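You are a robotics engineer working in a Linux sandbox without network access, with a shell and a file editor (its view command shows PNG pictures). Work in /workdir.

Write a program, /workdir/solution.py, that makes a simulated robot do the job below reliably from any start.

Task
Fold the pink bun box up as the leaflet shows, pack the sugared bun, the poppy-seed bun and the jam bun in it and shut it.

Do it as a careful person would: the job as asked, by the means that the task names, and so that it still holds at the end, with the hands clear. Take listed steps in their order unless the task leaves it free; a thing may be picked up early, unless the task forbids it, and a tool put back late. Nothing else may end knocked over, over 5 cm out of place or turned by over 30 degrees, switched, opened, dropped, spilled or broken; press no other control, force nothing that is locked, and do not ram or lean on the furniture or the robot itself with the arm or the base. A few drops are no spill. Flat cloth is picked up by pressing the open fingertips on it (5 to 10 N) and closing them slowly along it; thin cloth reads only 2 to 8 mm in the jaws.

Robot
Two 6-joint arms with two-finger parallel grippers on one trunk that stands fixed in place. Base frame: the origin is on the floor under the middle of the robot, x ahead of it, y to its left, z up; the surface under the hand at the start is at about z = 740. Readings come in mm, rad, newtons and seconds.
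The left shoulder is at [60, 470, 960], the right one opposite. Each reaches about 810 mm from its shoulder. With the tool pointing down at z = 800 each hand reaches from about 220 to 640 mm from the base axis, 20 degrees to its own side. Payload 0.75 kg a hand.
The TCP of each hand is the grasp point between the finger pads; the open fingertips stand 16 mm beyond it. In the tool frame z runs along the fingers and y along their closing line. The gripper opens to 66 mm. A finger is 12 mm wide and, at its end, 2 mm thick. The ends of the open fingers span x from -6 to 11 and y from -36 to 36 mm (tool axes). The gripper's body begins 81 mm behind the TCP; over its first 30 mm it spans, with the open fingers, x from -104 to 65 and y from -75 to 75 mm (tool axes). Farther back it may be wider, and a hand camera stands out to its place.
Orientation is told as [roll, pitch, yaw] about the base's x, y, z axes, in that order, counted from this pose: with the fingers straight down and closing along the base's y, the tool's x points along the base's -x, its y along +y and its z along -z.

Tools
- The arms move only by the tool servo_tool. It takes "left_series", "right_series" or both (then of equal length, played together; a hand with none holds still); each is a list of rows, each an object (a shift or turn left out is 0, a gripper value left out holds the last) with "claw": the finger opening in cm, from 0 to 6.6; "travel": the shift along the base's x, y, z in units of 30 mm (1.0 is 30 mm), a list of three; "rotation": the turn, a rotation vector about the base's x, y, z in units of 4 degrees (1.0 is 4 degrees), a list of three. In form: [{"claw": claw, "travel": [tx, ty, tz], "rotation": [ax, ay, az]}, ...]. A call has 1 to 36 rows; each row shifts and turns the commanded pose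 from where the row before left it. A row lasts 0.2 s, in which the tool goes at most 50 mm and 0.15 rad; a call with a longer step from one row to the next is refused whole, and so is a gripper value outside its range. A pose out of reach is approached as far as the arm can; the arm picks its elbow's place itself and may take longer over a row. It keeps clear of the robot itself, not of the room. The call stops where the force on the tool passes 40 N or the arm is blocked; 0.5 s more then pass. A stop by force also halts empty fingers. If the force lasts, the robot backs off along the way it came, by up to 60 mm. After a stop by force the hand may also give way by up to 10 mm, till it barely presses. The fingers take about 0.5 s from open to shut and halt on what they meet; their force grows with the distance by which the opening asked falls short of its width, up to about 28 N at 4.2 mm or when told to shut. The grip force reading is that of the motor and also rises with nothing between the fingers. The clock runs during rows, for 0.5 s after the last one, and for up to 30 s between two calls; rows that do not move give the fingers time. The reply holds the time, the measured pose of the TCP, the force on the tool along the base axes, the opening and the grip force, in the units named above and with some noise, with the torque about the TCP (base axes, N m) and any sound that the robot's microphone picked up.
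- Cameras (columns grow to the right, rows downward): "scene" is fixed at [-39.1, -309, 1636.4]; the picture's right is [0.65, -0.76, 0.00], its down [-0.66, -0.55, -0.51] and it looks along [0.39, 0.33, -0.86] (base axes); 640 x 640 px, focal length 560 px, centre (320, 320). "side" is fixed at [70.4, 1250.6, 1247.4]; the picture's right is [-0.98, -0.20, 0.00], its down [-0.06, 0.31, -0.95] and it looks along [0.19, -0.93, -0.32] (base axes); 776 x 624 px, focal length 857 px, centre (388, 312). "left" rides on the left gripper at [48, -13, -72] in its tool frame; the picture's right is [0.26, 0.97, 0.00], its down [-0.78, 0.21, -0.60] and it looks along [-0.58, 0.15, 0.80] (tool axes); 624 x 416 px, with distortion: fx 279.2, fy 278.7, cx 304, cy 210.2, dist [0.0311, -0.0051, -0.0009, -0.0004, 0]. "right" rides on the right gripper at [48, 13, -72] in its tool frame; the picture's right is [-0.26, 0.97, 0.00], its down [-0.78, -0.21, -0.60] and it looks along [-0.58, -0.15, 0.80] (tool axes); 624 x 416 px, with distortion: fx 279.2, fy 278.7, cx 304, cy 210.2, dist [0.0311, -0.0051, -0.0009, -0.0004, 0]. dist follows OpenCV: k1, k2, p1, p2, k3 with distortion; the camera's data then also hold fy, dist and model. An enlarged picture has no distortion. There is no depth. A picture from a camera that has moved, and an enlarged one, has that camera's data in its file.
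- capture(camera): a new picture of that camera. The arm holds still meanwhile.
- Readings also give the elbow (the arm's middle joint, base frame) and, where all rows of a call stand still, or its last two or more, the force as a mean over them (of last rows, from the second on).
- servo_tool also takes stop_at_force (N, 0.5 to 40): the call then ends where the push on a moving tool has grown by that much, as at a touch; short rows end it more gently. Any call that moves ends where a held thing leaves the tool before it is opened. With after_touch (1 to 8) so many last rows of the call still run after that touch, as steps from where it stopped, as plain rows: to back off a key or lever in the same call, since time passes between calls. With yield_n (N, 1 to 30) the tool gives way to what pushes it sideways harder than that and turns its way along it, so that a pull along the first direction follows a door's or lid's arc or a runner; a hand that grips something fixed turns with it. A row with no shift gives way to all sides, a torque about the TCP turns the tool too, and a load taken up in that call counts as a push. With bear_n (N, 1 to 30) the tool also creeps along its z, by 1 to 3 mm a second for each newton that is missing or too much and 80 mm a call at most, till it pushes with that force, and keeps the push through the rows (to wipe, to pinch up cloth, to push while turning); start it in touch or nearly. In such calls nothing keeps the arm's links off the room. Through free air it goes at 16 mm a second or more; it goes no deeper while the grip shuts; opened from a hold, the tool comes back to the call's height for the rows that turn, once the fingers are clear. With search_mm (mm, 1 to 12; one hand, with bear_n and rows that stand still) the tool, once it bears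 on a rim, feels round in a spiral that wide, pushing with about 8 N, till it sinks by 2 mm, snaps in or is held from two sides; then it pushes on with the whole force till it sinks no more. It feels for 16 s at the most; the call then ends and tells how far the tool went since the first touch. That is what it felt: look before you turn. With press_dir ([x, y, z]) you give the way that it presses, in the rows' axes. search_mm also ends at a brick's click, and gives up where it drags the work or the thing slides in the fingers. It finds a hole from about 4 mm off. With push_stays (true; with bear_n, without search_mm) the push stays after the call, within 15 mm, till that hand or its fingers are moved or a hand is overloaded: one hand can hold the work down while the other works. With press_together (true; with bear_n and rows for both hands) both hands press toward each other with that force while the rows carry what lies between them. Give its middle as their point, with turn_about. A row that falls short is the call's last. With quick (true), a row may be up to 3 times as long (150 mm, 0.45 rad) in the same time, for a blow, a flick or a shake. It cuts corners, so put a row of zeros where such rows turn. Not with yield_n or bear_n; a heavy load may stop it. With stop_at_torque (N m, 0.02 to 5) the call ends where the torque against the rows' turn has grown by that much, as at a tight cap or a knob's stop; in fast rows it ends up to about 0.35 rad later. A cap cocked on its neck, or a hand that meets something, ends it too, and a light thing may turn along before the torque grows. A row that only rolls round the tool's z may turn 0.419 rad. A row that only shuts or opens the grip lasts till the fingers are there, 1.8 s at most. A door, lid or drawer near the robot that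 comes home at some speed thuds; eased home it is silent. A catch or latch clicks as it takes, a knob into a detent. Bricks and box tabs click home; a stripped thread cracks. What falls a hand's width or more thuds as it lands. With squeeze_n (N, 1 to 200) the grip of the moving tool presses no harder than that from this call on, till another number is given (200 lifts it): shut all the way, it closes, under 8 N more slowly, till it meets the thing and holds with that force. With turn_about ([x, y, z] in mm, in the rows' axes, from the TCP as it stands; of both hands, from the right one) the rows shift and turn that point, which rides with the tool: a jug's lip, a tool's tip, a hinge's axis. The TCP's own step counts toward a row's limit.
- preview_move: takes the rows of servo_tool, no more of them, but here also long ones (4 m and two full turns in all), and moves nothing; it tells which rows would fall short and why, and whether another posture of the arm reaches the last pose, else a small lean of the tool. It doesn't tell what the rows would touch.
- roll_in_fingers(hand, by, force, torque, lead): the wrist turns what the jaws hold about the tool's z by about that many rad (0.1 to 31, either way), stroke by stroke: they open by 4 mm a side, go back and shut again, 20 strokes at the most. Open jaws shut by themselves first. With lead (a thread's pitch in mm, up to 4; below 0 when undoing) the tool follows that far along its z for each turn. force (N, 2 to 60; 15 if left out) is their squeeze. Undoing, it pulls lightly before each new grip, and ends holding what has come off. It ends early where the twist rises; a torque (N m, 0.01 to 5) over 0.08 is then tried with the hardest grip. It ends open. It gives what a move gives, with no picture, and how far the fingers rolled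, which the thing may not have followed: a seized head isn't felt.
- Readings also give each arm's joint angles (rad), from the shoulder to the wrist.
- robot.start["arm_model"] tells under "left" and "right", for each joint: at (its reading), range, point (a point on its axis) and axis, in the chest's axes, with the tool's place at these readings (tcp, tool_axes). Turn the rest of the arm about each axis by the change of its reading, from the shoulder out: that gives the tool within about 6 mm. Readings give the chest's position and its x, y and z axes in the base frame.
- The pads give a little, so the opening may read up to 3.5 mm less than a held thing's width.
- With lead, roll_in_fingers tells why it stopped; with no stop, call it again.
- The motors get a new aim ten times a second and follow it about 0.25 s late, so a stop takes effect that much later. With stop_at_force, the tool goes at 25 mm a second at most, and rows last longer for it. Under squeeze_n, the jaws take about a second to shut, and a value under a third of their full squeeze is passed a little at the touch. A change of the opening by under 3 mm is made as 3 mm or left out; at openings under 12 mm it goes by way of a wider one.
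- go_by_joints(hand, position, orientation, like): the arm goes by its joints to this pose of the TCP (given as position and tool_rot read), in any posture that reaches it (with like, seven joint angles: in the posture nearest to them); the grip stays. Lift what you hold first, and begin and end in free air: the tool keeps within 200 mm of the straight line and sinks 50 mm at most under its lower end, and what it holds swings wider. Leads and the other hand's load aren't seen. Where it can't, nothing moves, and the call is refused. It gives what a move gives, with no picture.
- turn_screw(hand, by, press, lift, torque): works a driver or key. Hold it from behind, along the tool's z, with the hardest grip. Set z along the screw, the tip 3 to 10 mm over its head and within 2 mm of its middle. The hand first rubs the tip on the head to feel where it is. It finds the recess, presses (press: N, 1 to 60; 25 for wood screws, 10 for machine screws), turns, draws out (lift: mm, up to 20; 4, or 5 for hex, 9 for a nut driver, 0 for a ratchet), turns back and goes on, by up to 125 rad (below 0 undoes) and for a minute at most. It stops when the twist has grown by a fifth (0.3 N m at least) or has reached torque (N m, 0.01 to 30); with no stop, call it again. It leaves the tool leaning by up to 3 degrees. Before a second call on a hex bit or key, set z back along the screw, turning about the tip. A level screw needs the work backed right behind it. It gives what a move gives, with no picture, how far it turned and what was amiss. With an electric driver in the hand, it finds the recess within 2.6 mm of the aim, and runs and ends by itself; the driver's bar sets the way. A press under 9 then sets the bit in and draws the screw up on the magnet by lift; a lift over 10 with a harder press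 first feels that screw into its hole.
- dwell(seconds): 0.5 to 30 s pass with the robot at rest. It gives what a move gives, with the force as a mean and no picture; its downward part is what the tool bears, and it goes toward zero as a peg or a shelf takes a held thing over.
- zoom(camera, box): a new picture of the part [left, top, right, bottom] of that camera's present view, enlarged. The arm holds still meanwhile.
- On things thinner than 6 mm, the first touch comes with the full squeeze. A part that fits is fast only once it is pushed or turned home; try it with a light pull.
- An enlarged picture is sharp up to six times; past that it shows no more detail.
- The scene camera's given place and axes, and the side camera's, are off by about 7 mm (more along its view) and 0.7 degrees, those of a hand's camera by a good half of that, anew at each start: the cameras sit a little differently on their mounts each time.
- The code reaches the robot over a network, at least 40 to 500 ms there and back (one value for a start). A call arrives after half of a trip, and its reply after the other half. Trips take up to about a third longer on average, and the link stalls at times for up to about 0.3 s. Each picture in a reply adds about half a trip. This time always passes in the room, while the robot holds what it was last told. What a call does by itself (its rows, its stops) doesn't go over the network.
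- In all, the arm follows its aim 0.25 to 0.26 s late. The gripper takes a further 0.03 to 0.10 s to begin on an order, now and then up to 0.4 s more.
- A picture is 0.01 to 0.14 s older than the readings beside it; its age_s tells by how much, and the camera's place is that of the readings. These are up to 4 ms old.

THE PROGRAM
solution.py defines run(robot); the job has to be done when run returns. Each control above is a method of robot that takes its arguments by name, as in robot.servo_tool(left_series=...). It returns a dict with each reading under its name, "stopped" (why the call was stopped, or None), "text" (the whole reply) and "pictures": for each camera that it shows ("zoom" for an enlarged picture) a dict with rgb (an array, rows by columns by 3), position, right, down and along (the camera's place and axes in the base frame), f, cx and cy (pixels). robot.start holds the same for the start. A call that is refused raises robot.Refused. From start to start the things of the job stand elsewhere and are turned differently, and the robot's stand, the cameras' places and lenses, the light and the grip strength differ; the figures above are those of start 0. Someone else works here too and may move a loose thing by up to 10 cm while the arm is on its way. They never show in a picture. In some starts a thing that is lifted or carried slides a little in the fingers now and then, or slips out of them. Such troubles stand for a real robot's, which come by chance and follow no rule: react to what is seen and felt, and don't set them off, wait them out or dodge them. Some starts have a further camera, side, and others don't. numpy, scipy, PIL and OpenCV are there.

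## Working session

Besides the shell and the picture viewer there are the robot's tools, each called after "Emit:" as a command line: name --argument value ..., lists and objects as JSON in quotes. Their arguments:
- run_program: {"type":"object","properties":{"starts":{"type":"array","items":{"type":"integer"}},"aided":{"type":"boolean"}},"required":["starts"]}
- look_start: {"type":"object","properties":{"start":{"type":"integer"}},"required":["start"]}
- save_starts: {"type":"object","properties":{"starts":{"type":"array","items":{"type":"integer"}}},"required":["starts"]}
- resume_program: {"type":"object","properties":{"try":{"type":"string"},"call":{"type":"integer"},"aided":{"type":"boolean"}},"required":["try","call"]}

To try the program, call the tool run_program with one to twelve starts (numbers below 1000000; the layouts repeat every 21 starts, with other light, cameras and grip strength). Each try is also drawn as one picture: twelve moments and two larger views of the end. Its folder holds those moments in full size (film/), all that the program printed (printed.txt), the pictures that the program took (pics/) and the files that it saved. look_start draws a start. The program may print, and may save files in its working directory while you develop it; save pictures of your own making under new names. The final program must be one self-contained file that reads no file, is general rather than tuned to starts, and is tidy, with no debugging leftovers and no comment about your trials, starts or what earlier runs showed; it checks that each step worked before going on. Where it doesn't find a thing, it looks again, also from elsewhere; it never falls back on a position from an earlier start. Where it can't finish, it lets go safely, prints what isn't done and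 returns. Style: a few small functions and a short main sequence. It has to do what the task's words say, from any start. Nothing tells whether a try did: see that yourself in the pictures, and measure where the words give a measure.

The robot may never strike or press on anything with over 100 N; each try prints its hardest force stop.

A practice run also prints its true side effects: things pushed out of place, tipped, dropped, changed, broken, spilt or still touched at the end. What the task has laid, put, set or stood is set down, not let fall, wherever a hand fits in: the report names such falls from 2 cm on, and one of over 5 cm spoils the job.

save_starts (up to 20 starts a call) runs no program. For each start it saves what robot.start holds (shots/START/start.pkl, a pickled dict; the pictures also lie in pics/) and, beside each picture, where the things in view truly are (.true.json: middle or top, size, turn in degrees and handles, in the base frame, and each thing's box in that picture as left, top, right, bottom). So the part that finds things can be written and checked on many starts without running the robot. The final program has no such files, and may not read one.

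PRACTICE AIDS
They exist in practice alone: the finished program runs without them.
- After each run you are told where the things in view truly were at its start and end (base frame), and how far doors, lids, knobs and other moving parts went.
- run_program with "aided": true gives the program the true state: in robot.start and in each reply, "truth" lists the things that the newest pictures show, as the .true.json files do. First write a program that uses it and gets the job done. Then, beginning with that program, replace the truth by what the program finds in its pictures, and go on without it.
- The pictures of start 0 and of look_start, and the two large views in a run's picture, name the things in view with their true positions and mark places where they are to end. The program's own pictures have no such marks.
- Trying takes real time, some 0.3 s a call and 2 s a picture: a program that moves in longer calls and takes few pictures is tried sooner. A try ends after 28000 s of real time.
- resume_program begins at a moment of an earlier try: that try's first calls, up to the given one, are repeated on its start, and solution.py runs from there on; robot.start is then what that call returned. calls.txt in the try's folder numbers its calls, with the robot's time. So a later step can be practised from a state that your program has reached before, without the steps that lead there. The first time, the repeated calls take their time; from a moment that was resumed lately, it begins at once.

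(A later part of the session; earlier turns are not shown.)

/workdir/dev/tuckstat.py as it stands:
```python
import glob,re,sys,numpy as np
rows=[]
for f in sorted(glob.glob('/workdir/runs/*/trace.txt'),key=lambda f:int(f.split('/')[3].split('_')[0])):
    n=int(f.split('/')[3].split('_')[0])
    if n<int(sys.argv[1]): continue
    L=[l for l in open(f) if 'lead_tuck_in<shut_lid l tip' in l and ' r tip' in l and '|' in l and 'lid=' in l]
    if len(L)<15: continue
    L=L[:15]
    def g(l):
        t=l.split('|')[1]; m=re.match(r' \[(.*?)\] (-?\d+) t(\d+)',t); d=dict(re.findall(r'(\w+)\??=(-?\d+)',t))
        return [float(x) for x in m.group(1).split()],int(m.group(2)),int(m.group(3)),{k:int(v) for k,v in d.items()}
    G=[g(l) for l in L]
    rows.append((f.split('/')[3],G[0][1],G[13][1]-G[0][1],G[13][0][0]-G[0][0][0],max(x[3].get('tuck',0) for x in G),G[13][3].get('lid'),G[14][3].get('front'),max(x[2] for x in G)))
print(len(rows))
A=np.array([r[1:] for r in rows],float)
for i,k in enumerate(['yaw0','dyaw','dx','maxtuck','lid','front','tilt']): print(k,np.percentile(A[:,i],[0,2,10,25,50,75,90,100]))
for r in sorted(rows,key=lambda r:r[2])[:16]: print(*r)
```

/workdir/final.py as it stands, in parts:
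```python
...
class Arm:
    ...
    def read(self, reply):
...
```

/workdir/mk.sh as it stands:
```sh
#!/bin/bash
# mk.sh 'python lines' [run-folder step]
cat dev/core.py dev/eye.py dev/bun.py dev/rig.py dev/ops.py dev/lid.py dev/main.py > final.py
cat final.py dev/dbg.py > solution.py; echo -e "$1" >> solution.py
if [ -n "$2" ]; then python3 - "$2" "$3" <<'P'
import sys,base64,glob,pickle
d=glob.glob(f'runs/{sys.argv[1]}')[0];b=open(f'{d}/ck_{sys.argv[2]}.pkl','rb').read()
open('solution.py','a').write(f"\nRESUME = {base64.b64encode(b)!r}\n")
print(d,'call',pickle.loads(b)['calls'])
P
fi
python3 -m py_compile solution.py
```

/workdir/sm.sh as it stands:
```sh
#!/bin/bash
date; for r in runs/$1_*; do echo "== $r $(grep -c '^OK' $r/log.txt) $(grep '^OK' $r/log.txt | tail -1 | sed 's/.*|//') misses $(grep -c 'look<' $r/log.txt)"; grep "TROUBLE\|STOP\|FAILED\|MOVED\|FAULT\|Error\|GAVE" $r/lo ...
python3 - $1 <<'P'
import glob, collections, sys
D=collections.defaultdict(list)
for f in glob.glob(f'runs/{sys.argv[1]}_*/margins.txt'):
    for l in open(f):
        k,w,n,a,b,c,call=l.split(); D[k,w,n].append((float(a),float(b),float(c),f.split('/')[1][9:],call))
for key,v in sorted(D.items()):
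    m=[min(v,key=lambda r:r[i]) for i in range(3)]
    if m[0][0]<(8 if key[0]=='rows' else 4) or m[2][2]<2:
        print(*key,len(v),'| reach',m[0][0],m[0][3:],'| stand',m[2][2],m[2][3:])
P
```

Emit:
run_program --starts '[268,269,270,271,272,273,274,275,276,277,278,279]' --aided true

```text
start 268: the program ran to its end; ended at 1823 s after 978 calls; force stops 0; side effects: none; picture: runs/121_start268/film.png
truly, at the start (base frame, mm): pink bun box middle [273.0, 157.0, 741.0], turned -74.0 degrees; sugared bun middle [449.0, -291.0, 762.0], turned 157.0 degrees; pink bun box inside top [277.0, 158.0, 742.0], turned -74.0 degrees; poppy-seed bun middle [483.0, -213.0, 762.0], turned -133.0 degrees; jam bun middle [517.0, -135.0, 762.0], turned -63.0 degrees; pink bun box back wall middle [355.0, 179.0, 741.0], turned to -0.0 degrees (shut 90.0, open 0.0); pink bun box lid middle [435.0, 202.0, 741.0], turned to -0.0 degrees (shut 90.0, open 0.0); pink bun box right back ear middle [387.0, 57.0, 741.0], turned to 0.0 degrees (shut 90.0, open 0.0); pink bun box right lid wing middle [468.0, 86.0, 741.0], turned to 0.0 degrees (shut 90.0, open 0.0); pink bun box tuck flap middle [512.0, 223.0, 741.0], turned to -0.0 degrees (shut 90.0, open 0.0); pink bun box right outer wall middle [310.0, 25.0, 741.0], turned to -0.0 degrees (shut 90.0, open 0.0); pink bun box left back ear middle [319.0, 301.0, 741.0], turned to 0.0 degrees (shut 90.0, open 0.0); pink bun box left lid wing middle [403.0, 318.0, 741.0], turned to 0.0 degrees (shut 90.0, open 0.0); pink bun box right wall top middle [319.0, -7.0, 741.0], turned to 0.0 degrees (shut 90.0, open 0.0); pink bun box right inner wall middle [328.0, -39.0, 741.0], turned to 0.0 degrees (shut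 90.0, open 0.0); pink bun box front wall middle [192.0, 134.0, 741.0], turned to 0.0 degrees (shut 90.0, open 0.0)
truly, at the end (base frame, mm): pink bun box middle [350.0, 50.0, 741.0], turned -89.0 degrees; sugared bun middle [368.0, 112.0, 754.0], turned 152.0 degrees; pink bun box inside top [354.0, 50.0, 742.0], turned -89.0 degrees; poppy-seed bun middle [369.0, -8.0, 754.0], turned -137.0 degrees; jam bun middle [350.0, 50.0, 754.0], turned -67.0 degrees; checked towel middle [319.0, 572.0, 760.0], its own corners [[289.0, 641.0, 741.0], [413.0, 591.0, 741.0], [435.0, 497.0, 741.0], [216.0, 552.0, 742.0]], 22% lying open
truly, parts that move: pink bun box back wall turns from 90 (shut) to 0 (open) degrees: -0 at the start, -0.2 to 91.2 on the way, 91.2 at the end; pink bun box lid turns from 90 (shut) to 0 (open) degrees: -0 at the start, -5.8 to 91 on the way, 91 at the end; pink bun box right back ear turns from 90 (shut) to 0 (open) degrees: 0 at the start, 0 to 169.1 on the way, 89.5 at the end; pink bun box right lid wing turns from 90 (shut) to 0 (open) degrees: 0 at the start, 0 to 172 on the way, 103.2 at the end; pink bun box tuck flap turns from 90 (shut) to 0 (open) degrees: -0 at the start, -0 to 127.4 on the way, 88.6 at the end; pink bun box right outer wall turns from 90 (shut) to 0 (open) degrees: -0 at the start, -0.2 to 90.5 on the way, 89.6 at the end; pink bun box left back ear turns from 90 (shut) to 0 (open) degrees: 0 at the start, 0 to 168.1 on the way, 89.5 at the end; pink bun box left lid wing turns from 90 (shut) to 0 (open) degrees: 0 at the start, 0 to 164.4 on the way, 94.7 at the end

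start 269: the program ran to its end; ended at 1820 s after 943 calls; force stops 0; side effects: none; picture: runs/121_start269/film.png
truly, at the start (base frame, mm): pink bun box middle [292.0, 184.0, 741.0], turned -72.0 degrees; sugared bun middle [419.0, -98.0, 762.0], turned 16.0 degrees; pink bun box inside top [296.0, 185.0, 742.0], turned -72.0 degrees; poppy-seed bun middle [442.0, -180.0, 762.0], turned 86.0 degrees; jam bun middle [465.0, -262.0, 762.0], turned 156.0 degrees; bun platter middle [442.0, -180.0, 745.0], turned -164.0 degrees; pink bun box right inner wall middle [356.0, -9.0, 741.0], turned to 0.0 degrees (shut 90.0, open 0.0); pink bun box right wall top middle [345.0, 22.0, 741.0], turned to 0.0 degrees (shut 90.0, open 0.0); pink bun box right front ear middle [253.0, 37.0, 741.0], turned to -0.0 degrees (shut 90.0, open 0.0); pink bun box right outer wall middle [335.0, 54.0, 741.0], turned to -0.0 degrees (shut 90.0, open 0.0); pink bun box back wall middle [372.0, 210.0, 741.0], turned to -0.0 degrees (shut 90.0, open 0.0); pink bun box front wall middle [212.0, 157.0, 741.0], turned to 0.0 degrees (shut 90.0, open 0.0); pink bun box right back ear middle [410.0, 89.0, 741.0], turned to 0.0 degrees (shut 90.0, open 0.0); pink bun box lid middle [451.0, 237.0, 741.0], turned to -0.0 degrees (shut 90.0, open 0.0); pink bun box left outer wall middle [249.0, 314.0, 741.0], turned to -0.0 degrees (shut 90.0, open 0.0); pink bun box left back ear middle [331.0, 330.0, 741.0], turned to 0.0 degrees (shut 90.0, open 0.0)
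truly, at the end (base frame, mm): pink bun box middle [351.0, 67.0, 741.0], turned -95.0 degrees; sugared bun middle [374.0, 123.0, 754.0], turned 23.0 degrees; pink bun box inside top [354.0, 66.0, 742.0], turned -95.0 degrees; poppy-seed bun middle [359.0, 3.0, 754.0], turned 76.0 degrees; jam bun middle [350.0, 62.0, 754.0], turned 148.0 degrees; checked towel middle [319.0, 622.0, 760.0], its own corners [[289.0, 691.0, 741.0], [413.0, 641.0, 741.0], [435.0, 547.0, 741.0], [216.0, 602.0, 742.0]], 22% lying open
truly, parts that move: pink bun box right inner wall turns from 90 (shut) to 0 (open) degrees: 0 at the start, -0.6 to 155.9 on the way, 89.6 at the end; pink bun box right wall top turns from 90 (shut) to 0 (open) degrees: 0 at the start, -0.1 to 91.3 on the way, 89.7 at the end; pink bun box right front ear turns from 90 (shut) to 0 (open) degrees: -0 at the start, -28.6 to 170.3 on the way, 89.5 at the end; pink bun box right outer wall turns from 90 (shut) to 0 (open) degrees: -0 at the start, -0.1 to 90.4 on the way, 89.6 at the end; pink bun box back wall turns from 90 (shut) to 0 (open) degrees: -0 at the start, -0.1 to 91.2 on the way, 91 at the end; pink bun box front wall turns from 90 (shut) to 0 (open) degrees: 0 at the start, 0 to 150.7 on the way, 89.4 at the end; pink bun box right back ear turns from 90 (shut) to 0 (open) degrees: 0 at the start, 0 to 166.8 on the way, 89.5 at the end; pink bun box lid turns from 90 (shut) to 0 (open) degrees: -0 at the start, -5.3 to 91.3 on the way, 91.3 at the end

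start 270: the program ran to its end; ended at 1779 s after 831 calls; force stops 0; side effects: none; picture: runs/121_start270/film.png
truly, at the start (base frame, mm): pink bun box middle [386.0, 114.0, 741.0], turned -123.0 degrees; sugared bun middle [573.0, -300.0, 762.0], turned -127.0 degrees; pink bun box inside top [390.0, 112.0, 742.0], turned -123.0 degrees; poppy-seed bun middle [505.0, -249.0, 762.0], turned -57.0 degrees; jam bun middle [436.0, -199.0, 762.0], turned 13.0 degrees; bun platter middle [505.0, -249.0, 745.0], turned 53.0 degrees; pink bun box front wall middle [316.0, 160.0, 741.0], turned to 0.0 degrees (shut 90.0, open 0.0); pink bun box right front ear middle [248.0, 52.0, 741.0], turned to -0.0 degrees (shut 90.0, open 0.0); pink bun box right outer wall middle [313.0, -1.0, 741.0], turned to -0.0 degrees (shut 90.0, open 0.0); pink bun box back wall middle [458.0, 69.0, 741.0], turned to -0.0 degrees (shut 90.0, open 0.0); pink bun box right wall top middle [295.0, -29.0, 741.0], turned to 0.0 degrees (shut 90.0, open 0.0); pink bun box right back ear middle [388.0, -37.0, 741.0], turned to 0.0 degrees (shut 90.0, open 0.0); pink bun box left front ear middle [385.0, 266.0, 741.0], turned to -0.0 degrees (shut 90.0, open 0.0); pink bun box left outer wall middle [460.0, 230.0, 741.0], turned to -0.0 degrees (shut 90.0, open 0.0); pink bun box right inner wall middle [277.0, -57.0, 741.0], turned to 0.0 degrees (shut 90.0, open 0.0); pink bun box right lid wing middle [464.0, -78.0, 741.0], turned to 0.0 degrees (shut 90.0, open 0.0)
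truly, at the end (base frame, mm): pink bun box middle [362.0, 46.0, 741.0], turned -97.0 degrees; sugared bun middle [387.0, 105.0, 754.0], turned -122.0 degrees; pink bun box inside top [365.0, 45.0, 742.0], turned -97.0 degrees; poppy-seed bun middle [374.0, -14.0, 754.0], turned -66.0 degrees; jam bun middle [365.0, 46.0, 754.0], turned -1.0 degrees
truly, parts that move: pink bun box front wall turns from 90 (shut) to 0 (open) degrees: 0 at the start, 0 to 149.8 on the way, 89.4 at the end; pink bun box right front ear turns from 90 (shut) to 0 (open) degrees: -0 at the start, -27.7 to 171.6 on the way, 89.5 at the end; pink bun box right outer wall turns from 90 (shut) to 0 (open) degrees: -0 at the start, -0.1 to 90.5 on the way, 89.6 at the end; pink bun box back wall turns from 90 (shut) to 0 (open) degrees: -0 at the start, -0.2 to 91.2 on the way, 91 at the end; pink bun box right wall top turns from 90 (shut) to 0 (open) degrees: 0 at the start, -0.2 to 92.3 on the way, 90.7 at the end; pink bun box right back ear turns from 90 (shut) to 0 (open) degrees: 0 at the start, 0 to 167.4 on the way, 89.5 at the end; pink bun box left front ear turns from 90 (shut) to 0 (open) degrees: -0 at the start, -27.7 to 172 on the way, 89.5 at the end; pink bun box left outer wall turns from 90 (shut) to 0 (open) degrees: -0 at the start, -0.3 to 90.6 on the way, 89.6 at the end

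start 271: the program ran to its end; ended at 1642 s after 917 calls; force stops 0; side effects: none; picture: runs/121_start271/film.png
truly, at the start (base frame, mm): pink bun box middle [432.0, 194.0, 741.0], turned -78.0 degrees; sugared bun middle [607.0, -232.0, 762.0], turned 172.0 degrees; pink bun box inside top [436.0, 195.0, 742.0], turned -78.0 degrees; poppy-seed bun middle [619.0, -148.0, 762.0], turned -118.0 degrees; jam bun middle [631.0, -64.0, 762.0], turned -48.0 degrees; pink bun box front wall middle [349.0, 176.0, 741.0], turned to 0.0 degrees (shut 90.0, open 0.0); pink bun box right front ear middle [377.0, 52.0, 741.0], turned to -0.0 degrees (shut 90.0, open 0.0); pink bun box right outer wall middle [461.0, 60.0, 741.0], turned to -0.0 degrees (shut 90.0, open 0.0); pink bun box right wall top middle [468.0, 27.0, 741.0], turned to 0.0 degrees (shut 90.0, open 0.0); pink bun box left front ear middle [324.0, 301.0, 741.0], turned to -0.0 degrees (shut 90.0, open 0.0); pink bun box right inner wall middle [475.0, -5.0, 741.0], turned to 0.0 degrees (shut 90.0, open 0.0); pink bun box back wall middle [514.0, 212.0, 741.0], turned to -0.0 degrees (shut 90.0, open 0.0); pink bun box left outer wall middle [403.0, 328.0, 741.0], turned to -0.0 degrees (shut 90.0, open 0.0); pink bun box right back ear middle [539.0, 87.0, 741.0], turned to 0.0 degrees (shut 90.0, open 0.0); pink bun box left wall top middle [396.0, 360.0, 741.0], turned to 0.0 degrees (shut 90.0, open 0.0); pink bun box left back ear middle [486.0, 335.0, 741.0], turned to 0.0 degrees (shut 90.0, open 0.0)
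truly, at the end (base frame, mm): pink bun box middle [355.0, 49.0, 741.0], turned -89.0 degrees; sugared bun middle [375.0, 109.0, 754.0], turned 167.0 degrees; pink bun box inside top [359.0, 49.0, 742.0], turned -89.0 degrees; poppy-seed bun middle [370.0, -7.0, 754.0], turned -123.0 degrees; jam bun middle [350.0, 53.0, 754.0], turned -66.0 degrees
truly, parts that move: pink bun box front wall turns from 90 (shut) to 0 (open) degrees: 0 at the start, 0 to 150.5 on the way, 89.4 at the end; pink bun box right front ear turns from 90 (shut) to 0 (open) degrees: -0 at the start, -27.9 to 167.1 on the way, 89.5 at the end; pink bun box right outer wall turns from 90 (shut) to 0 (open) degrees: -0 at the start, -0.1 to 90.3 on the way, 89.6 at the end; pink bun box right wall top turns from 90 (shut) to 0 (open) degrees: 0 at the start, -0.1 to 96.5 on the way, 88.7 at the end; pink bun box left front ear turns from 90 (shut) to 0 (open) degrees: -0 at the start, -27.9 to 169.7 on the way, 89.5 at the end; pink bun box right inner wall turns from 90 (shut) to 0 (open) degrees: 0 at the start, -0.3 to 155.7 on the way, 90.6 at the end; pink bun box back wall turns from 90 (shut) to 0 (open) degrees: -0 at the start, -0.1 to 91.2 on the way, 90.9 at the end; pink bun box left outer wall turns from 90 (shut) to 0 (open) degrees: -0 at the start, -0.5 to 90.5 on the way, 89.6 at the end

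start 272: the program ran to its end; ended at 2042 s after 1015 calls; force stops 0; side effects: none; picture: runs/121_start272/film.png
truly, at the start (base frame, mm): pink bun box middle [344.0, 169.0, 741.0], turned -115.0 degrees; sugared bun middle [554.0, -178.0, 762.0], turned -34.0 degrees; pink bun box inside top [348.0, 167.0, 742.0], turned -115.0 degrees; poppy-seed bun middle [507.0, -249.0, 762.0], turned 36.0 degrees; jam bun middle [460.0, -320.0, 762.0], turned 106.0 degrees; pink bun box right outer wall middle [287.0, 44.0, 741.0], turned to -0.0 degrees (shut 90.0, open 0.0); pink bun box right back ear middle [366.0, 19.0, 741.0], turned to 0.0 degrees (shut 90.0, open 0.0); pink bun box back wall middle [421.0, 133.0, 741.0], turned to -0.0 degrees (shut 90.0, open 0.0); pink bun box right wall top middle [273.0, 14.0, 741.0], turned to 0.0 degrees (shut 90.0, open 0.0); pink bun box right front ear middle [216.0, 88.0, 741.0], turned to -0.0 degrees (shut 90.0, open 0.0); pink bun box front wall middle [268.0, 204.0, 741.0], turned to 0.0 degrees (shut 90.0, open 0.0); pink bun box right inner wall middle [259.0, -16.0, 741.0], turned to 0.0 degrees (shut 90.0, open 0.0); pink bun box right lid wing middle [447.0, -12.0, 741.0], turned to 0.0 degrees (shut 90.0, open 0.0); pink bun box lid middle [497.0, 98.0, 741.0], turned to -0.0 degrees (shut 90.0, open 0.0); pink bun box left back ear middle [473.0, 249.0, 741.0], turned to 0.0 degrees (shut 90.0, open 0.0); pink bun box left outer wall middle [402.0, 293.0, 741.0], turned to -0.0 degrees (shut 90.0, open 0.0)
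truly, at the end (base frame, mm): pink bun box middle [357.0, 48.0, 741.0], turned -96.0 degrees; sugared bun middle [381.0, 105.0, 754.0], turned -58.0 degrees; pink bun box inside top [361.0, 47.0, 742.0], turned -96.0 degrees; poppy-seed bun middle [371.0, -14.0, 754.0], turned 13.0 degrees; jam bun middle [359.0, 49.0, 754.0], turned 99.0 degrees; checked towel middle [319.0, 572.0, 760.0], its own corners [[289.0, 641.0, 741.0], [413.0, 591.0, 741.0], [435.0, 497.0, 741.0], [216.0, 552.0, 742.0]], 22% lying open
truly, parts that move: pink bun box right outer wall turns from 90 (shut) to 0 (open) degrees: -0 at the start, -0.3 to 90.5 on the way, 89.6 at the end; pink bun box right back ear turns from 90 (shut) to 0 (open) degrees: 0 at the start, 0 to 170.3 on the way, 89.5 at the end; pink bun box back wall turns from 90 (shut) to 0 (open) degrees: -0 at the start, -0.2 to 91.2 on the way, 90.8 at the end; pink bun box right wall top turns from 90 (shut) to 0 (open) degrees: 0 at the start, -2.5 to 93.6 on the way, 91.7 at the end; pink bun box right front ear turns from 90 (shut) to 0 (open) degrees: -0 at the start, -34.2 to 170.3 on the way, 89.5 at the end; pink bun box front wall turns from 90 (shut) to 0 (open) degrees: 0 at the start, 0 to 151.8 on the way, 89.4 at the end; pink bun box right inner wall turns from 90 (shut) to 0 (open) degrees: 0 at the start, -0.4 to 155.8 on the way, 87.7 at the end; pink bun box right lid wing turns from 90 (shut) to 0 (open) degrees: 0 at the start, 0 to 172 on the way, 103.2 at the end

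start 273: the program ran to its end; ended at 1991 s after 874 calls; force stops 0; side effects: none; picture: runs/121_start273/film.png
truly, at the start (base frame, mm): pink bun box middle [282.0, 162.0, 741.0], turned -104.0 degrees; sugared bun middle [297.0, -202.0, 762.0], turned 97.0 degrees; pink bun box inside top [286.0, 162.0, 742.0], turned -104.0 degrees; poppy-seed bun middle [381.0, -192.0, 762.0], turned 167.0 degrees; jam bun middle [465.0, -182.0, 762.0], turned -123.0 degrees; bun platter middle [381.0, -192.0, 745.0], turned -83.0 degrees; pink bun box right outer wall middle [249.0, 30.0, 741.0], turned to -0.0 degrees (shut 90.0, open 0.0); pink bun box right back ear middle [332.0, 19.0, 741.0], turned to 0.0 degrees (shut 90.0, open 0.0); pink bun box right wall top middle [241.0, -3.0, 741.0], turned to 0.0 degrees (shut 90.0, open 0.0); pink bun box right front ear middle [171.0, 59.0, 741.0], turned to -0.0 degrees (shut 90.0, open 0.0); pink bun box right inner wall middle [233.0, -35.0, 741.0], turned to 0.0 degrees (shut 90.0, open 0.0); pink bun box back wall middle [364.0, 142.0, 741.0], turned to -0.0 degrees (shut 90.0, open 0.0); pink bun box front wall middle [200.0, 183.0, 741.0], turned to 0.0 degrees (shut 90.0, open 0.0); pink bun box right lid wing middle [417.0, 4.0, 741.0], turned to 0.0 degrees (shut 90.0, open 0.0); pink bun box lid middle [445.0, 122.0, 741.0], turned to -0.0 degrees (shut 90.0, open 0.0); kefir jar lid middle [370.0, -482.0, 747.0], turned 90.0 degrees
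truly, at the end (base frame, mm): pink bun box middle [349.0, 49.0, 741.0], turned -94.0 degrees; sugared bun middle [369.0, 107.0, 754.0], turned 147.0 degrees; pink bun box inside top [353.0, 48.0, 742.0], turned -94.0 degrees; poppy-seed bun middle [362.0, -11.0, 754.0], turned 156.0 degrees; jam bun middle [349.0, 50.0, 754.0], turned -150.0 degrees; checked towel middle [319.0, 622.0, 760.0], its own corners [[289.0, 691.0, 741.0], [413.0, 641.0, 741.0], [435.0, 547.0, 741.0], [216.0, 602.0, 742.0]], 22% lying open
truly, parts that move: pink bun box right outer wall turns from 90 (shut) to 0 (open) degrees: -0 at the start, -0.6 to 90.4 on the way, 89.6 at the end; pink bun box right back ear turns from 90 (shut) to 0 (open) degrees: 0 at the start, 0 to 167.8 on the way, 89.5 at the end; pink bun box right wall top turns from 90 (shut) to 0 (open) degrees: 0 at the start, -2.7 to 92.2 on the way, 90.6 at the end; pink bun box right front ear turns from 90 (shut) to 0 (open) degrees: -0 at the start, -27.5 to 169.4 on the way, 89.5 at the end; pink bun box right inner wall turns from 90 (shut) to 0 (open) degrees: 0 at the start, -0.3 to 155.8 on the way, 88.8 at the end; pink bun box back wall turns from 90 (shut) to 0 (open) degrees: -0 at the start, -0.1 to 91.2 on the way, 91.2 at the end; pink bun box front wall turns from 90 (shut) to 0 (open) degrees: 0 at the start, 0 to 149.2 on the way, 89.2 at the end; pink bun box right lid wing turns from 90 (shut) to 0 (open) degrees: 0 at the start, 0 to 172 on the way, 103.2 at the end

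start 274: the program ran to its end; ended at 1554 s after 863 calls; force stops 0; side effects: none; picture: runs/121_start274/film.png
truly, at the start (base frame, mm): pink bun box middle [366.0, 112.0, 741.0], turned -69.0 degrees; sugared bun middle [385.0, -184.0, 762.0], turned 82.0 degrees; pink bun box inside top [370.0, 114.0, 742.0], turned -69.0 degrees; poppy-seed bun middle [469.0, -197.0, 762.0], turned 152.0 degrees; jam bun middle [553.0, -209.0, 762.0], turned -138.0 degrees; pink bun box front wall middle [287.0, 82.0, 741.0], turned to 0.0 degrees (shut 90.0, open 0.0); pink bun box back wall middle [445.0, 143.0, 741.0], turned to -0.0 degrees (shut 90.0, open 0.0); pink bun box left outer wall middle [317.0, 240.0, 741.0], turned to -0.0 degrees (shut 90.0, open 0.0); pink bun box left front ear middle [243.0, 201.0, 741.0], turned to -0.0 degrees (shut 90.0, open 0.0); pink bun box right front ear middle [334.0, -36.0, 741.0], turned to -0.0 degrees (shut 90.0, open 0.0); pink bun box right outer wall middle [415.0, -16.0, 741.0], turned to -0.0 degrees (shut 90.0, open 0.0); pink bun box left back ear middle [398.0, 261.0, 741.0], turned to 0.0 degrees (shut 90.0, open 0.0); pink bun box left wall top middle [305.0, 271.0, 741.0], turned to 0.0 degrees (shut 90.0, open 0.0); pink bun box right back ear middle [489.0, 24.0, 741.0], turned to 0.0 degrees (shut 90.0, open 0.0); bun platter middle [469.0, -197.0, 745.0], turned -98.0 degrees; pink bun box right wall top middle [427.0, -47.0, 741.0], turned to 0.0 degrees (shut 90.0, open 0.0)
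truly, at the end (base frame, mm): pink bun box middle [352.0, 56.0, 741.0], turned -92.0 degrees; sugared bun middle [374.0, 116.0, 754.0], turned 77.0 degrees; pink bun box inside top [356.0, 55.0, 742.0], turned -92.0 degrees; poppy-seed bun middle [371.0, -3.0, 754.0], turned 146.0 degrees; jam bun middle [352.0, 58.0, 754.0], turned -143.0 degrees
truly, parts that move: pink bun box front wall turns from 90 (shut) to 0 (open) degrees: 0 at the start, 0 to 149.6 on the way, 89.2 at the end; pink bun box back wall turns from 90 (shut) to 0 (open) degrees: -0 at the start, -0.1 to 91.2 on the way, 91.2 at the end; pink bun box left outer wall turns from 90 (shut) to 0 (open) degrees: -0 at the start, -0.3 to 90.5 on the way, 89.6 at the end; pink bun box left front ear turns from 90 (shut) to 0 (open) degrees: -0 at the start, -27.7 to 171.1 on the way, 89.5 at the end; pink bun box right front ear turns from 90 (shut) to 0 (open) degrees: -0 at the start, -27.7 to 170.1 on the way, 89.5 at the end; pink bun box right outer wall turns from 90 (shut) to 0 (open) degrees: -0 at the start, -0.1 to 90.4 on the way, 89.6 at the end; pink bun box left back ear turns from 90 (shut) to 0 (open) degrees: 0 at the start, 0 to 168 on the way, 89.5 at the end; pink bun box left wall top turns from 90 (shut) to 0 (open) degrees: 0 at the start, -0.1 to 88.1 on the way, 86.6 at the end

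start 275: the program ran to its end; ended at 1719 s after 863 calls; force stops 0; side effects: none; picture: runs/121_start275/film.png
truly, at the start (base frame, mm): pink bun box middle [312.0, 71.0, 741.0], turned -63.0 degrees; sugared bun middle [445.0, -251.0, 762.0], turned 23.0 degrees; pink bun box inside top [316.0, 72.0, 742.0], turned -63.0 degrees; poppy-seed bun middle [478.0, -330.0, 762.0], turned 93.0 degrees; jam bun middle [511.0, -408.0, 762.0], turned 163.0 degrees; pink bun box back wall middle [388.0, 109.0, 741.0], turned to -0.0 degrees (shut 90.0, open 0.0); pink bun box right outer wall middle [374.0, -52.0, 741.0], turned to -0.0 degrees (shut 90.0, open 0.0); pink bun box right back ear middle [443.0, -6.0, 741.0], turned to 0.0 degrees (shut 90.0, open 0.0); pink bun box front wall middle [237.0, 33.0, 741.0], turned to 0.0 degrees (shut 90.0, open 0.0); pink bun box right wall top middle [389.0, -82.0, 741.0], turned to 0.0 degrees (shut 90.0, open 0.0); pink bun box right front ear middle [295.0, -80.0, 741.0], turned to -0.0 degrees (shut 90.0, open 0.0); pink bun box lid middle [462.0, 146.0, 741.0], turned to -0.0 degrees (shut 90.0, open 0.0); pink bun box right lid wing middle [517.0, 39.0, 741.0], turned to 0.0 degrees (shut 90.0, open 0.0); pink bun box right inner wall middle [404.0, -111.0, 741.0], turned to 0.0 degrees (shut 90.0, open 0.0); pink bun box left back ear middle [329.0, 221.0, 741.0], turned to 0.0 degrees (shut 90.0, open 0.0); pink bun box left outer wall middle [251.0, 193.0, 741.0], turned to -0.0 degrees (shut 90.0, open 0.0)
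truly, at the end (base frame, mm): pink bun box middle [355.0, 42.0, 741.0], turned -93.0 degrees; sugared bun middle [378.0, 102.0, 754.0], turned 13.0 degrees; pink bun box inside top [359.0, 41.0, 742.0], turned -93.0 degrees; poppy-seed bun middle [368.0, -16.0, 754.0], turned 81.0 degrees; jam bun middle [354.0, 44.0, 754.0], turned 171.0 degrees
truly, parts that move: pink bun box back wall turns from 90 (shut) to 0 (open) degrees: -0 at the start, -0.1 to 91.2 on the way, 91.2 at the end; pink bun box right outer wall turns from 90 (shut) to 0 (open) degrees: -0 at the start, -0.1 to 90.4 on the way, 89.6 at the end; pink bun box right back ear turns from 90 (shut) to 0 (open) degrees: 0 at the start, 0 to 167.7 on the way, 89.5 at the end; pink bun box front wall turns from 90 (shut) to 0 (open) degrees: 0 at the start, 0 to 149.3 on the way, 89.2 at the end; pink bun box right wall top turns from 90 (shut) to 0 (open) degrees: 0 at the start, -1.1 to 91.5 on the way, 90 at the end; pink bun box right front ear turns from 90 (shut) to 0 (open) degrees: -0 at the start, -26.6 to 171.1 on the way, 89.5 at the end; pink bun box lid turns from 90 (shut) to 0 (open) degrees: -0 at the start, -4.9 to 91.1 on the way, 91.1 at the end; pink bun box right lid wing turns from 90 (shut) to 0 (open) degrees: 0 at the start, 0 to 172 on the way, 103.2 at the end

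start 276: the program ran to its end; ended at 1770 s after 969 calls; force stops 0; side effects: none; picture: runs/121_start276/film.png
truly, at the start (base frame, mm): pink bun box middle [382.0, 265.0, 741.0], turned -87.0 degrees; sugared bun middle [379.0, -98.0, 762.0], turned 72.0 degrees; pink bun box inside top [386.0, 265.0, 742.0], turned -87.0 degrees; poppy-seed bun middle [460.0, -124.0, 762.0], turned 142.0 degrees; jam bun middle [541.0, -149.0, 762.0], turned -148.0 degrees; pink bun box front wall middle [298.0, 261.0, 741.0], turned to 0.0 degrees (shut 90.0, open 0.0); pink bun box back wall middle [466.0, 269.0, 741.0], turned to -0.0 degrees (shut 90.0, open 0.0); pink bun box right outer wall middle [388.0, 128.0, 741.0], turned to -0.0 degrees (shut 90.0, open 0.0); pink bun box right front ear middle [305.0, 134.0, 741.0], turned to -0.0 degrees (shut 90.0, open 0.0); pink bun box right back ear middle [471.0, 142.0, 741.0], turned to 0.0 degrees (shut 90.0, open 0.0); pink bun box right wall top middle [390.0, 95.0, 741.0], turned to 0.0 degrees (shut 90.0, open 0.0); pink bun box right inner wall middle [391.0, 62.0, 741.0], turned to 0.0 degrees (shut 90.0, open 0.0); pink bun box left outer wall middle [375.0, 402.0, 741.0], turned to -0.0 degrees (shut 90.0, open 0.0); pink bun box left front ear middle [293.0, 388.0, 741.0], turned to -0.0 degrees (shut 90.0, open 0.0); bun platter middle [460.0, -124.0, 745.0], turned -108.0 degrees; pink bun box left back ear middle [459.0, 396.0, 741.0], turned to 0.0 degrees (shut 90.0, open 0.0)
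truly, at the end (base frame, mm): pink bun box middle [345.0, 72.0, 741.0], turned -90.0 degrees; sugared bun middle [363.0, 132.0, 754.0], turned 67.0 degrees; pink bun box inside top [349.0, 72.0, 742.0], turned -90.0 degrees; poppy-seed bun middle [367.0, 14.0, 754.0], turned 136.0 degrees; jam bun middle [349.0, 70.0, 754.0], turned -154.0 degrees
truly, parts that move: pink bun box front wall turns from 90 (shut) to 0 (open) degrees: 0 at the start, 0 to 153.6 on the way, 89.2 at the end; pink bun box back wall turns from 90 (shut) to 0 (open) degrees: -0 at the start, -0.2 to 91.2 on the way, 91.2 at the end; pink bun box right outer wall turns from 90 (shut) to 0 (open) degrees: -0 at the start, -0.2 to 90.5 on the way, 89.6 at the end; pink bun box right front ear turns from 90 (shut) to 0 (open) degrees: -0 at the start, -43 to 170.3 on the way, 89.5 at the end; pink bun box right back ear turns from 90 (shut) to 0 (open) degrees: 0 at the start, 0 to 170.7 on the way, 89.5 at the end; pink bun box right wall top turns from 90 (shut) to 0 (open) degrees: 0 at the start, -0.4 to 91.1 on the way, 89.4 at the end; pink bun box right inner wall turns from 90 (shut) to 0 (open) degrees: 0 at the start, -0.2 to 155.7 on the way, 90 at the end; pink bun box left outer wall turns from 90 (shut) to 0 (open) degrees: -0 at the start, -1.4 to 90.5 on the way, 89.6 at the end

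start 277: the program ran to its end; ended at 1667 s after 912 calls; force stops 0; side effects: none; picture: runs/121_start277/film.png
truly, at the start (base frame, mm): pink bun box middle [337.0, 69.0, 741.0], turned -129.0 degrees; sugared bun middle [573.0, -305.0, 762.0], turned -120.0 degrees; pink bun box inside top [340.0, 67.0, 742.0], turned -129.0 degrees; poppy-seed bun middle [499.0, -263.0, 762.0], turned -50.0 degrees; jam bun middle [426.0, -220.0, 762.0], turned 20.0 degrees; bun platter middle [499.0, -263.0, 745.0], turned 60.0 degrees; pink bun box right lid wing middle [393.0, -130.0, 741.0], turned to -0.0 degrees (shut 90.0, open 0.0); pink bun box front wall middle [271.0, 122.0, 741.0], turned to -0.0 degrees (shut 90.0, open 0.0); pink bun box right front ear middle [193.0, 22.0, 741.0], turned to -0.0 degrees (shut 90.0, open 0.0); pink bun box right outer wall middle [251.0, -38.0, 741.0], turned to -0.0 degrees (shut 90.0, open 0.0); pink bun box back wall middle [403.0, 17.0, 741.0], turned to -0.0 degrees (shut 90.0, open 0.0); pink bun box right wall top middle [230.0, -64.0, 741.0], turned to 0.0 degrees (shut 90.0, open 0.0); pink bun box right back ear middle [322.0, -81.0, 741.0], turned to -0.0 degrees (shut 90.0, open 0.0); pink bun box right inner wall middle [210.0, -89.0, 741.0], turned to 0.0 degrees (shut 90.0, open 0.0); pink bun box left front ear middle [351.0, 220.0, 741.0], turned to -0.0 degrees (shut 90.0, open 0.0); pink bun box left outer wall middle [422.0, 177.0, 741.0], turned to -0.0 degrees (shut 90.0, open 0.0)
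truly, at the end (base frame, mm): pink bun box middle [357.0, 51.0, 741.0], turned -95.0 degrees; sugared bun middle [378.0, 107.0, 754.0], turned -131.0 degrees; pink bun box inside top [361.0, 50.0, 742.0], turned -95.0 degrees; poppy-seed bun middle [370.0, -10.0, 754.0], turned -58.0 degrees; jam bun middle [358.0, 52.0, 754.0], turned 10.0 degrees; checked towel middle [319.0, 522.0, 760.0], its own corners [[289.0, 591.0, 741.0], [413.0, 541.0, 741.0], [437.0, 448.0, 741.0], [216.0, 502.0, 742.0]], 22% lying open
truly, parts that move: pink bun box right lid wing turns from 90 (shut) to 0 (open) degrees: -0 at the start, -0 to 172 on the way, 103.2 at the end; pink bun box front wall turns from 90 (shut) to 0 (open) degrees: -0 at the start, -0 to 148.3 on the way, 89.2 at the end; pink bun box right front ear turns from 90 (shut) to 0 (open) degrees: -0 at the start, -25.9 to 171 on the way, 89.5 at the end; pink bun box right outer wall turns from 90 (shut) to 0 (open) degrees: -0 at the start, -0.2 to 90.4 on the way, 89.6 at the end; pink bun box back wall turns from 90 (shut) to 0 (open) degrees: -0 at the start, -0.1 to 91.2 on the way, 91.2 at the end; pink bun box right wall top turns from 90 (shut) to 0 (open) degrees: 0 at the start, 0 to 90 on the way, 87.9 at the end; pink bun box right back ear turns from 90 (shut) to 0 (open) degrees: -0 at the start, -0 to 166.6 on the way, 89.5 at the end; pink bun box right inner wall turns from 90 (shut) to 0 (open) degrees: 0 at the start, -0.5 to 156 on the way, 91.5 at the end

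start 278: the program ran to its end; ended at 1683 s after 897 calls; force stops 0; side effects: none; picture: runs/121_start278/film.png
truly, at the start (base frame, mm): pink bun box middle [301.0, 163.0, 741.0], turned -117.0 degrees; sugared bun middle [413.0, -176.0, 762.0], turned 8.0 degrees; pink bun box inside top [305.0, 161.0, 742.0], turned -117.0 degrees; poppy-seed bun middle [426.0, -260.0, 762.0], turned 78.0 degrees; jam bun middle [438.0, -344.0, 762.0], turned 148.0 degrees; pink bun box back wall middle [377.0, 125.0, 741.0], turned to -0.0 degrees (shut 90.0, open 0.0); pink bun box right back ear middle [318.0, 12.0, 741.0], turned to 0.0 degrees (shut 90.0, open 0.0); pink bun box front wall middle [226.0, 201.0, 741.0], turned to 0.0 degrees (shut 90.0, open 0.0); pink bun box lid middle [451.0, 87.0, 741.0], turned to -0.0 degrees (shut 90.0, open 0.0); pink bun box right outer wall middle [239.0, 41.0, 741.0], turned to -0.0 degrees (shut 90.0, open 0.0); pink bun box left back ear middle [433.0, 239.0, 741.0], turned to 0.0 degrees (shut 90.0, open 0.0); pink bun box left outer wall middle [363.0, 285.0, 741.0], turned to -0.0 degrees (shut 90.0, open 0.0); pink bun box right wall top middle [224.0, 11.0, 741.0], turned to 0.0 degrees (shut 90.0, open 0.0); pink bun box right front ear middle [170.0, 87.0, 741.0], turned to -0.0 degrees (shut 90.0, open 0.0); pink bun box right lid wing middle [397.0, -21.0, 741.0], turned to 0.0 degrees (shut 90.0, open 0.0); pink bun box left lid wing middle [507.0, 194.0, 741.0], turned to 0.0 degrees (shut 90.0, open 0.0)
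truly, at the end (base frame, mm): pink bun box middle [351.0, 57.0, 741.0], turned -96.0 degrees; sugared bun middle [374.0, 114.0, 754.0], turned -16.0 degrees; pink bun box inside top [355.0, 57.0, 742.0], turned -96.0 degrees; poppy-seed bun middle [366.0, -5.0, 754.0], turned 88.0 degrees; jam bun middle [351.0, 58.0, 754.0], turned 139.0 degrees; checked towel middle [319.0, 572.0, 760.0], its own corners [[289.0, 641.0, 741.0], [413.0, 591.0, 741.0], [435.0, 497.0, 741.0], [216.0, 552.0, 742.0]], 22% lying open
truly, parts that move: pink bun box back wall turns from 90 (shut) to 0 (open) degrees: -0 at the start, -1.8 to 91.2 on the way, 90.8 at the end; pink bun box right back ear turns from 90 (shut) to 0 (open) degrees: 0 at the start, 0 to 171.5 on the way, 89.5 at the end; pink bun box front wall turns from 90 (shut) to 0 (open) degrees: 0 at the start, 0 to 151.7 on the way, 89.4 at the end; pink bun box lid turns from 90 (shut) to 0 (open) degrees: -0 at the start, -4.3 to 91.5 on the way, 91.5 at the end; pink bun box right outer wall turns from 90 (shut) to 0 (open) degrees: -0 at the start, -0.1 to 90.5 on the way, 89.6 at the end; pink bun box left back ear turns from 90 (shut) to 0 (open) degrees: 0 at the start, 0 to 166.7 on the way, 89.5 at the end; pink bun box left outer wall turns from 90 (shut) to 0 (open) degrees: -0 at the start, -0.5 to 90.5 on the way, 89.6 at the end; pink bun box right wall top turns from 90 (shut) to 0 (open) degrees: 0 at the start, -0.2 to 91.2 on the way, 88.8 at the end

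start 279: the program ran to its end; ended at 1599 s after 862 calls; force stops 0; side effects: none; picture: runs/121_start279/film.png
truly, at the start (base frame, mm): pink bun box middle [376.0, 36.0, 741.0], turned -103.0 degrees; sugared bun middle [561.0, -217.0, 762.0], turned -29.0 degrees; pink bun box inside top [380.0, 35.0, 742.0], turned -103.0 degrees; poppy-seed bun middle [520.0, -292.0, 762.0], turned 41.0 degrees; jam bun middle [479.0, -367.0, 762.0], turned 111.0 degrees; pink bun box front wall middle [294.0, 55.0, 741.0], turned to 0.0 degrees (shut 90.0, open 0.0); pink bun box right front ear middle [267.0, -69.0, 741.0], turned to -0.0 degrees (shut 90.0, open 0.0); pink bun box right outer wall middle [346.0, -97.0, 741.0], turned to -0.0 degrees (shut 90.0, open 0.0); pink bun box right wall top middle [338.0, -130.0, 741.0], turned to 0.0 degrees (shut 90.0, open 0.0); pink bun box left front ear middle [323.0, 178.0, 741.0], turned to -0.0 degrees (shut 90.0, open 0.0); pink bun box back wall middle [458.0, 18.0, 741.0], turned to -0.0 degrees (shut 90.0, open 0.0); pink bun box right inner wall middle [331.0, -162.0, 741.0], turned to 0.0 degrees (shut 90.0, open 0.0); pink bun box right back ear middle [429.0, -106.0, 741.0], turned to 0.0 degrees (shut 90.0, open 0.0); pink bun box left outer wall middle [406.0, 170.0, 741.0], turned to -0.0 degrees (shut 90.0, open 0.0); pink bun box left wall top middle [413.0, 202.0, 741.0], turned to 0.0 degrees (shut 90.0, open 0.0); pink bun box left back ear middle [484.0, 142.0, 741.0], turned to 0.0 degrees (shut 90.0, open 0.0)
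truly, at the end (base frame, mm): pink bun box middle [355.0, 48.0, 741.0], turned -92.0 degrees; sugared bun middle [375.0, 109.0, 754.0], turned -54.0 degrees; pink bun box inside top [359.0, 48.0, 742.0], turned -92.0 degrees; poppy-seed bun middle [374.0, -11.0, 754.0], turned 93.0 degrees; jam bun middle [358.0, 49.0, 754.0], turned 99.0 degrees
truly, parts that move: pink bun box front wall turns from 90 (shut) to 0 (open) degrees: 0 at the start, 0 to 150.2 on the way, 89.4 at the end; pink bun box right front ear turns from 90 (shut) to 0 (open) degrees: -0 at the start, -27.7 to 169.3 on the way, 89.5 at the end; pink bun box right outer wall turns from 90 (shut) to 0 (open) degrees: -0 at the start, -0.2 to 90.4 on the way, 89.6 at the end; pink bun box right wall top turns from 90 (shut) to 0 (open) degrees: 0 at the start, 0 to 90.4 on the way, 88.9 at the end; pink bun box left front ear turns from 90 (shut) to 0 (open) degrees: -0 at the start, -27.7 to 170.6 on the way, 89.5 at the end; pink bun box back wall turns from 90 (shut) to 0 (open) degrees: -0 at the start, -0.1 to 91.2 on the way, 90.9 at the end; pink bun box right inner wall turns from 90 (shut) to 0 (open) degrees: 0 at the start, -0.2 to 155.7 on the way, 90.4 at the end; pink bun box right back ear turns from 90 (shut) to 0 (open) degrees: 0 at the start, 0 to 167.4 on the way, 89.5 at the end
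```

```bash
cd /workdir; W=200 ./sm.sh 121; grep -h TUCK runs/121_*/log.txt | cut -c1-150; python3 dev/tuckstat.py 121; grep -h "  find" runs/121_*/log.txt | awk '{print $3}' | sort | uniq -c
```

```text
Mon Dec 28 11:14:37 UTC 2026
== runs/121_start268 15  err[-2.  2. -0.]  misses 2
  TROUBLE 46 REFUSED it found no way there; nothing moved | [273. 157. 741.] 16 t0 
== runs/121_start269 15  err[ 2.  2. -0.]  misses 2
== runs/121_start270 15  err[-3.  4. -0.]  misses 2
== runs/121_start271 15  err[-3. -1. -0.]  misses 1
== runs/121_start272 15  err[-1.  2.  1.]  misses 1
  TROUBLE 195 arrange<lift_edges the box does not slide into place | [355. 173. 741.] -1 t0 
== runs/121_start273 15  err[5. 2. 0.]  misses 1
== runs/121_start274 15  err[-3.  1.  1.]  misses 7
== runs/121_start275 15  err[0. 4. 0.]  misses 4
== runs/121_start276 15  err[-3.  2. -1.]  misses 1
== runs/121_start277 15  err[-3.  1. -0.]  misses 4
  TROUBLE 68 locate<drag<arrange the box was moved | [370. 168. 741.] -16 t0 
== runs/121_start278 15  err[1. 3. 1.]  misses 2
== runs/121_start279 15  err[-3.  3. -1.]  misses 0
first choose_grasp<pack_bun right 36 | reach 0.0 ('276', '711') | stand 13.0 ('269', '718')
  TUCK 956 True 98.0 [353.  49. 742.] 1 t1 front=90 back=91 lid=66 tuck=105 lw=95 lbe?=90 l err[-3.  1.  0.] tuck-7 lw+5
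  TUCK 921 True 98.0 [351.  67. 741.] -5 t0 front=89 back=91 lid=67 tuck=104 lw=98 lbe?=90  err[ 2.  1. -0.] tuck-7 lw-4
  TUCK 809 True 96.0 [364.  44. 742.] -7 t1 front=89 back=91 lid=67 tuck=105 lw=96 lbe?=90  err[-4.  4.  1.] tuck-9
  TUCK 895 True 99.0 [356.  51. 741.] 1 t0 front=89 back=91 lid=67 tuck=105 lw=95 lbe?=90 l err[-3. -1. -0.] tuck-6
  TUCK 993 True 96.0 [358.  48. 741.] -6 t0 front=89 back=91 lid=68 tuck=104 lw=97 lbe?=90  err[-1.  1.  1.] tuck-9
  TUCK 852 True 98.0 [350.  49. 741.] -4 t1 front=90 back=91 lid=67 tuck=105 lw=98 lbe?=90  err[4. 2. 0.] tuck-7
  TUCK 841 True 98.0 [354.  55. 741.] -1 t0 front=89 back=91 lid=67 tuck=104 lw=96 lbe?=90  err[-4.  1.  0.] tuck-6
  TUCK 841 True 96.0 [357.  43. 742.] -3 t1 front=89 back=91 lid=67 tuck=104 lw=97 lbe?=90  err[-0.  4.  0.] tuck-8
  TUCK 947 True 102.0 [349.  69. 742.] 0 t0 front=88 back=91 lid=67 tuck=104 lw=97 lbe?=90 l err[-5.  2.  0.] 
  TUCK 890 True 99.0 [359.  49. 742.] -4 t1 front=89 back=91 lid=67 tuck=105 lw=96 lbe?=90  err[-4.  1. -0.] tuck-6 lw-5
  TUCK 875 True 98.0 [350.  57. 741.] -5 t0 front=90 back=91 lid=68 tuck=104 lw=98 lbe?=90  err[1. 2. 1.] tuck-6 lw-6
  TUCK 839 True 98.0 [358.  47. 741.] -2 t0 front=89 back=91 lid=68 tuck=104 lw=96 lbe?=90  err[-4.  3.  0.] tuck-6 lw-5
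0
     40 3
      8 4Traceback (most recent call last):
  File "/workdir/dev/tuckstat.py", line 16, in <module>
    for i,k in enumerate(['yaw0','dyaw','dx','maxtuck','lid','front','tilt']): print(k,np.percentile(A[:,i],[0,2,10,25,50,75,90,100]))
                                                                                                     ~^^^^^
IndexError: too many indices for array: array is 1-dimensional, but 2 were indexed
```

```bash
cd /workdir; ./mk.sh ''; cp final.py solution.py; cp final.py final_122.py; cp -r dev dev_122; python3 -m pyflakes solution.py 2>&1 | head; python3 - <<'E'
import re,ast
s=open('/workdir/solution.py').read(); t=ast.parse(s)
names=set()
for n in ast.walk(t):
    if isinstance(n,(ast.FunctionDef,ast.ClassDef)): names.add(n.name)
for n in t.body:
    if isinstance(n,ast.Assign):
        for x in ast.walk(n.targets[0]):
            if isinstance(x,ast.Name): names.add(x.id)
print('unused',[n for n in names if len(re.findall(r'\b'+n+r'\b',s))<2])
print('lines',s.count('\n'),'max',max(map(len,s.split('\n'))),'open(' in s,'truth' in s, re.findall(r'print\(.*',s))
print(sorted(((n.end_lineno-n.lineno,n.name) for n in ast.walk(t) if isinstance(n,ast.FunctionDef)),reverse=True)[:8])
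E
```

```text
python3.13: No module named pyflakes
unused ['run']
lines 1830 max 135 False False ["print(f'Stopped: {rig.troubles[-1]}. Not done: ' + ', '.join(text for text, *_ in job[index:]) + '.')", "print('The box is folded, packed and shut.')"]
[(36, 'drag'), (27, 'pack_bun'), (23, 'raise_back'), (23, 'pinch_up'), (22, 'track'), (19, 'pull_clear'), (19, 'lead_tuck_in'), (18, 'survey')]
```

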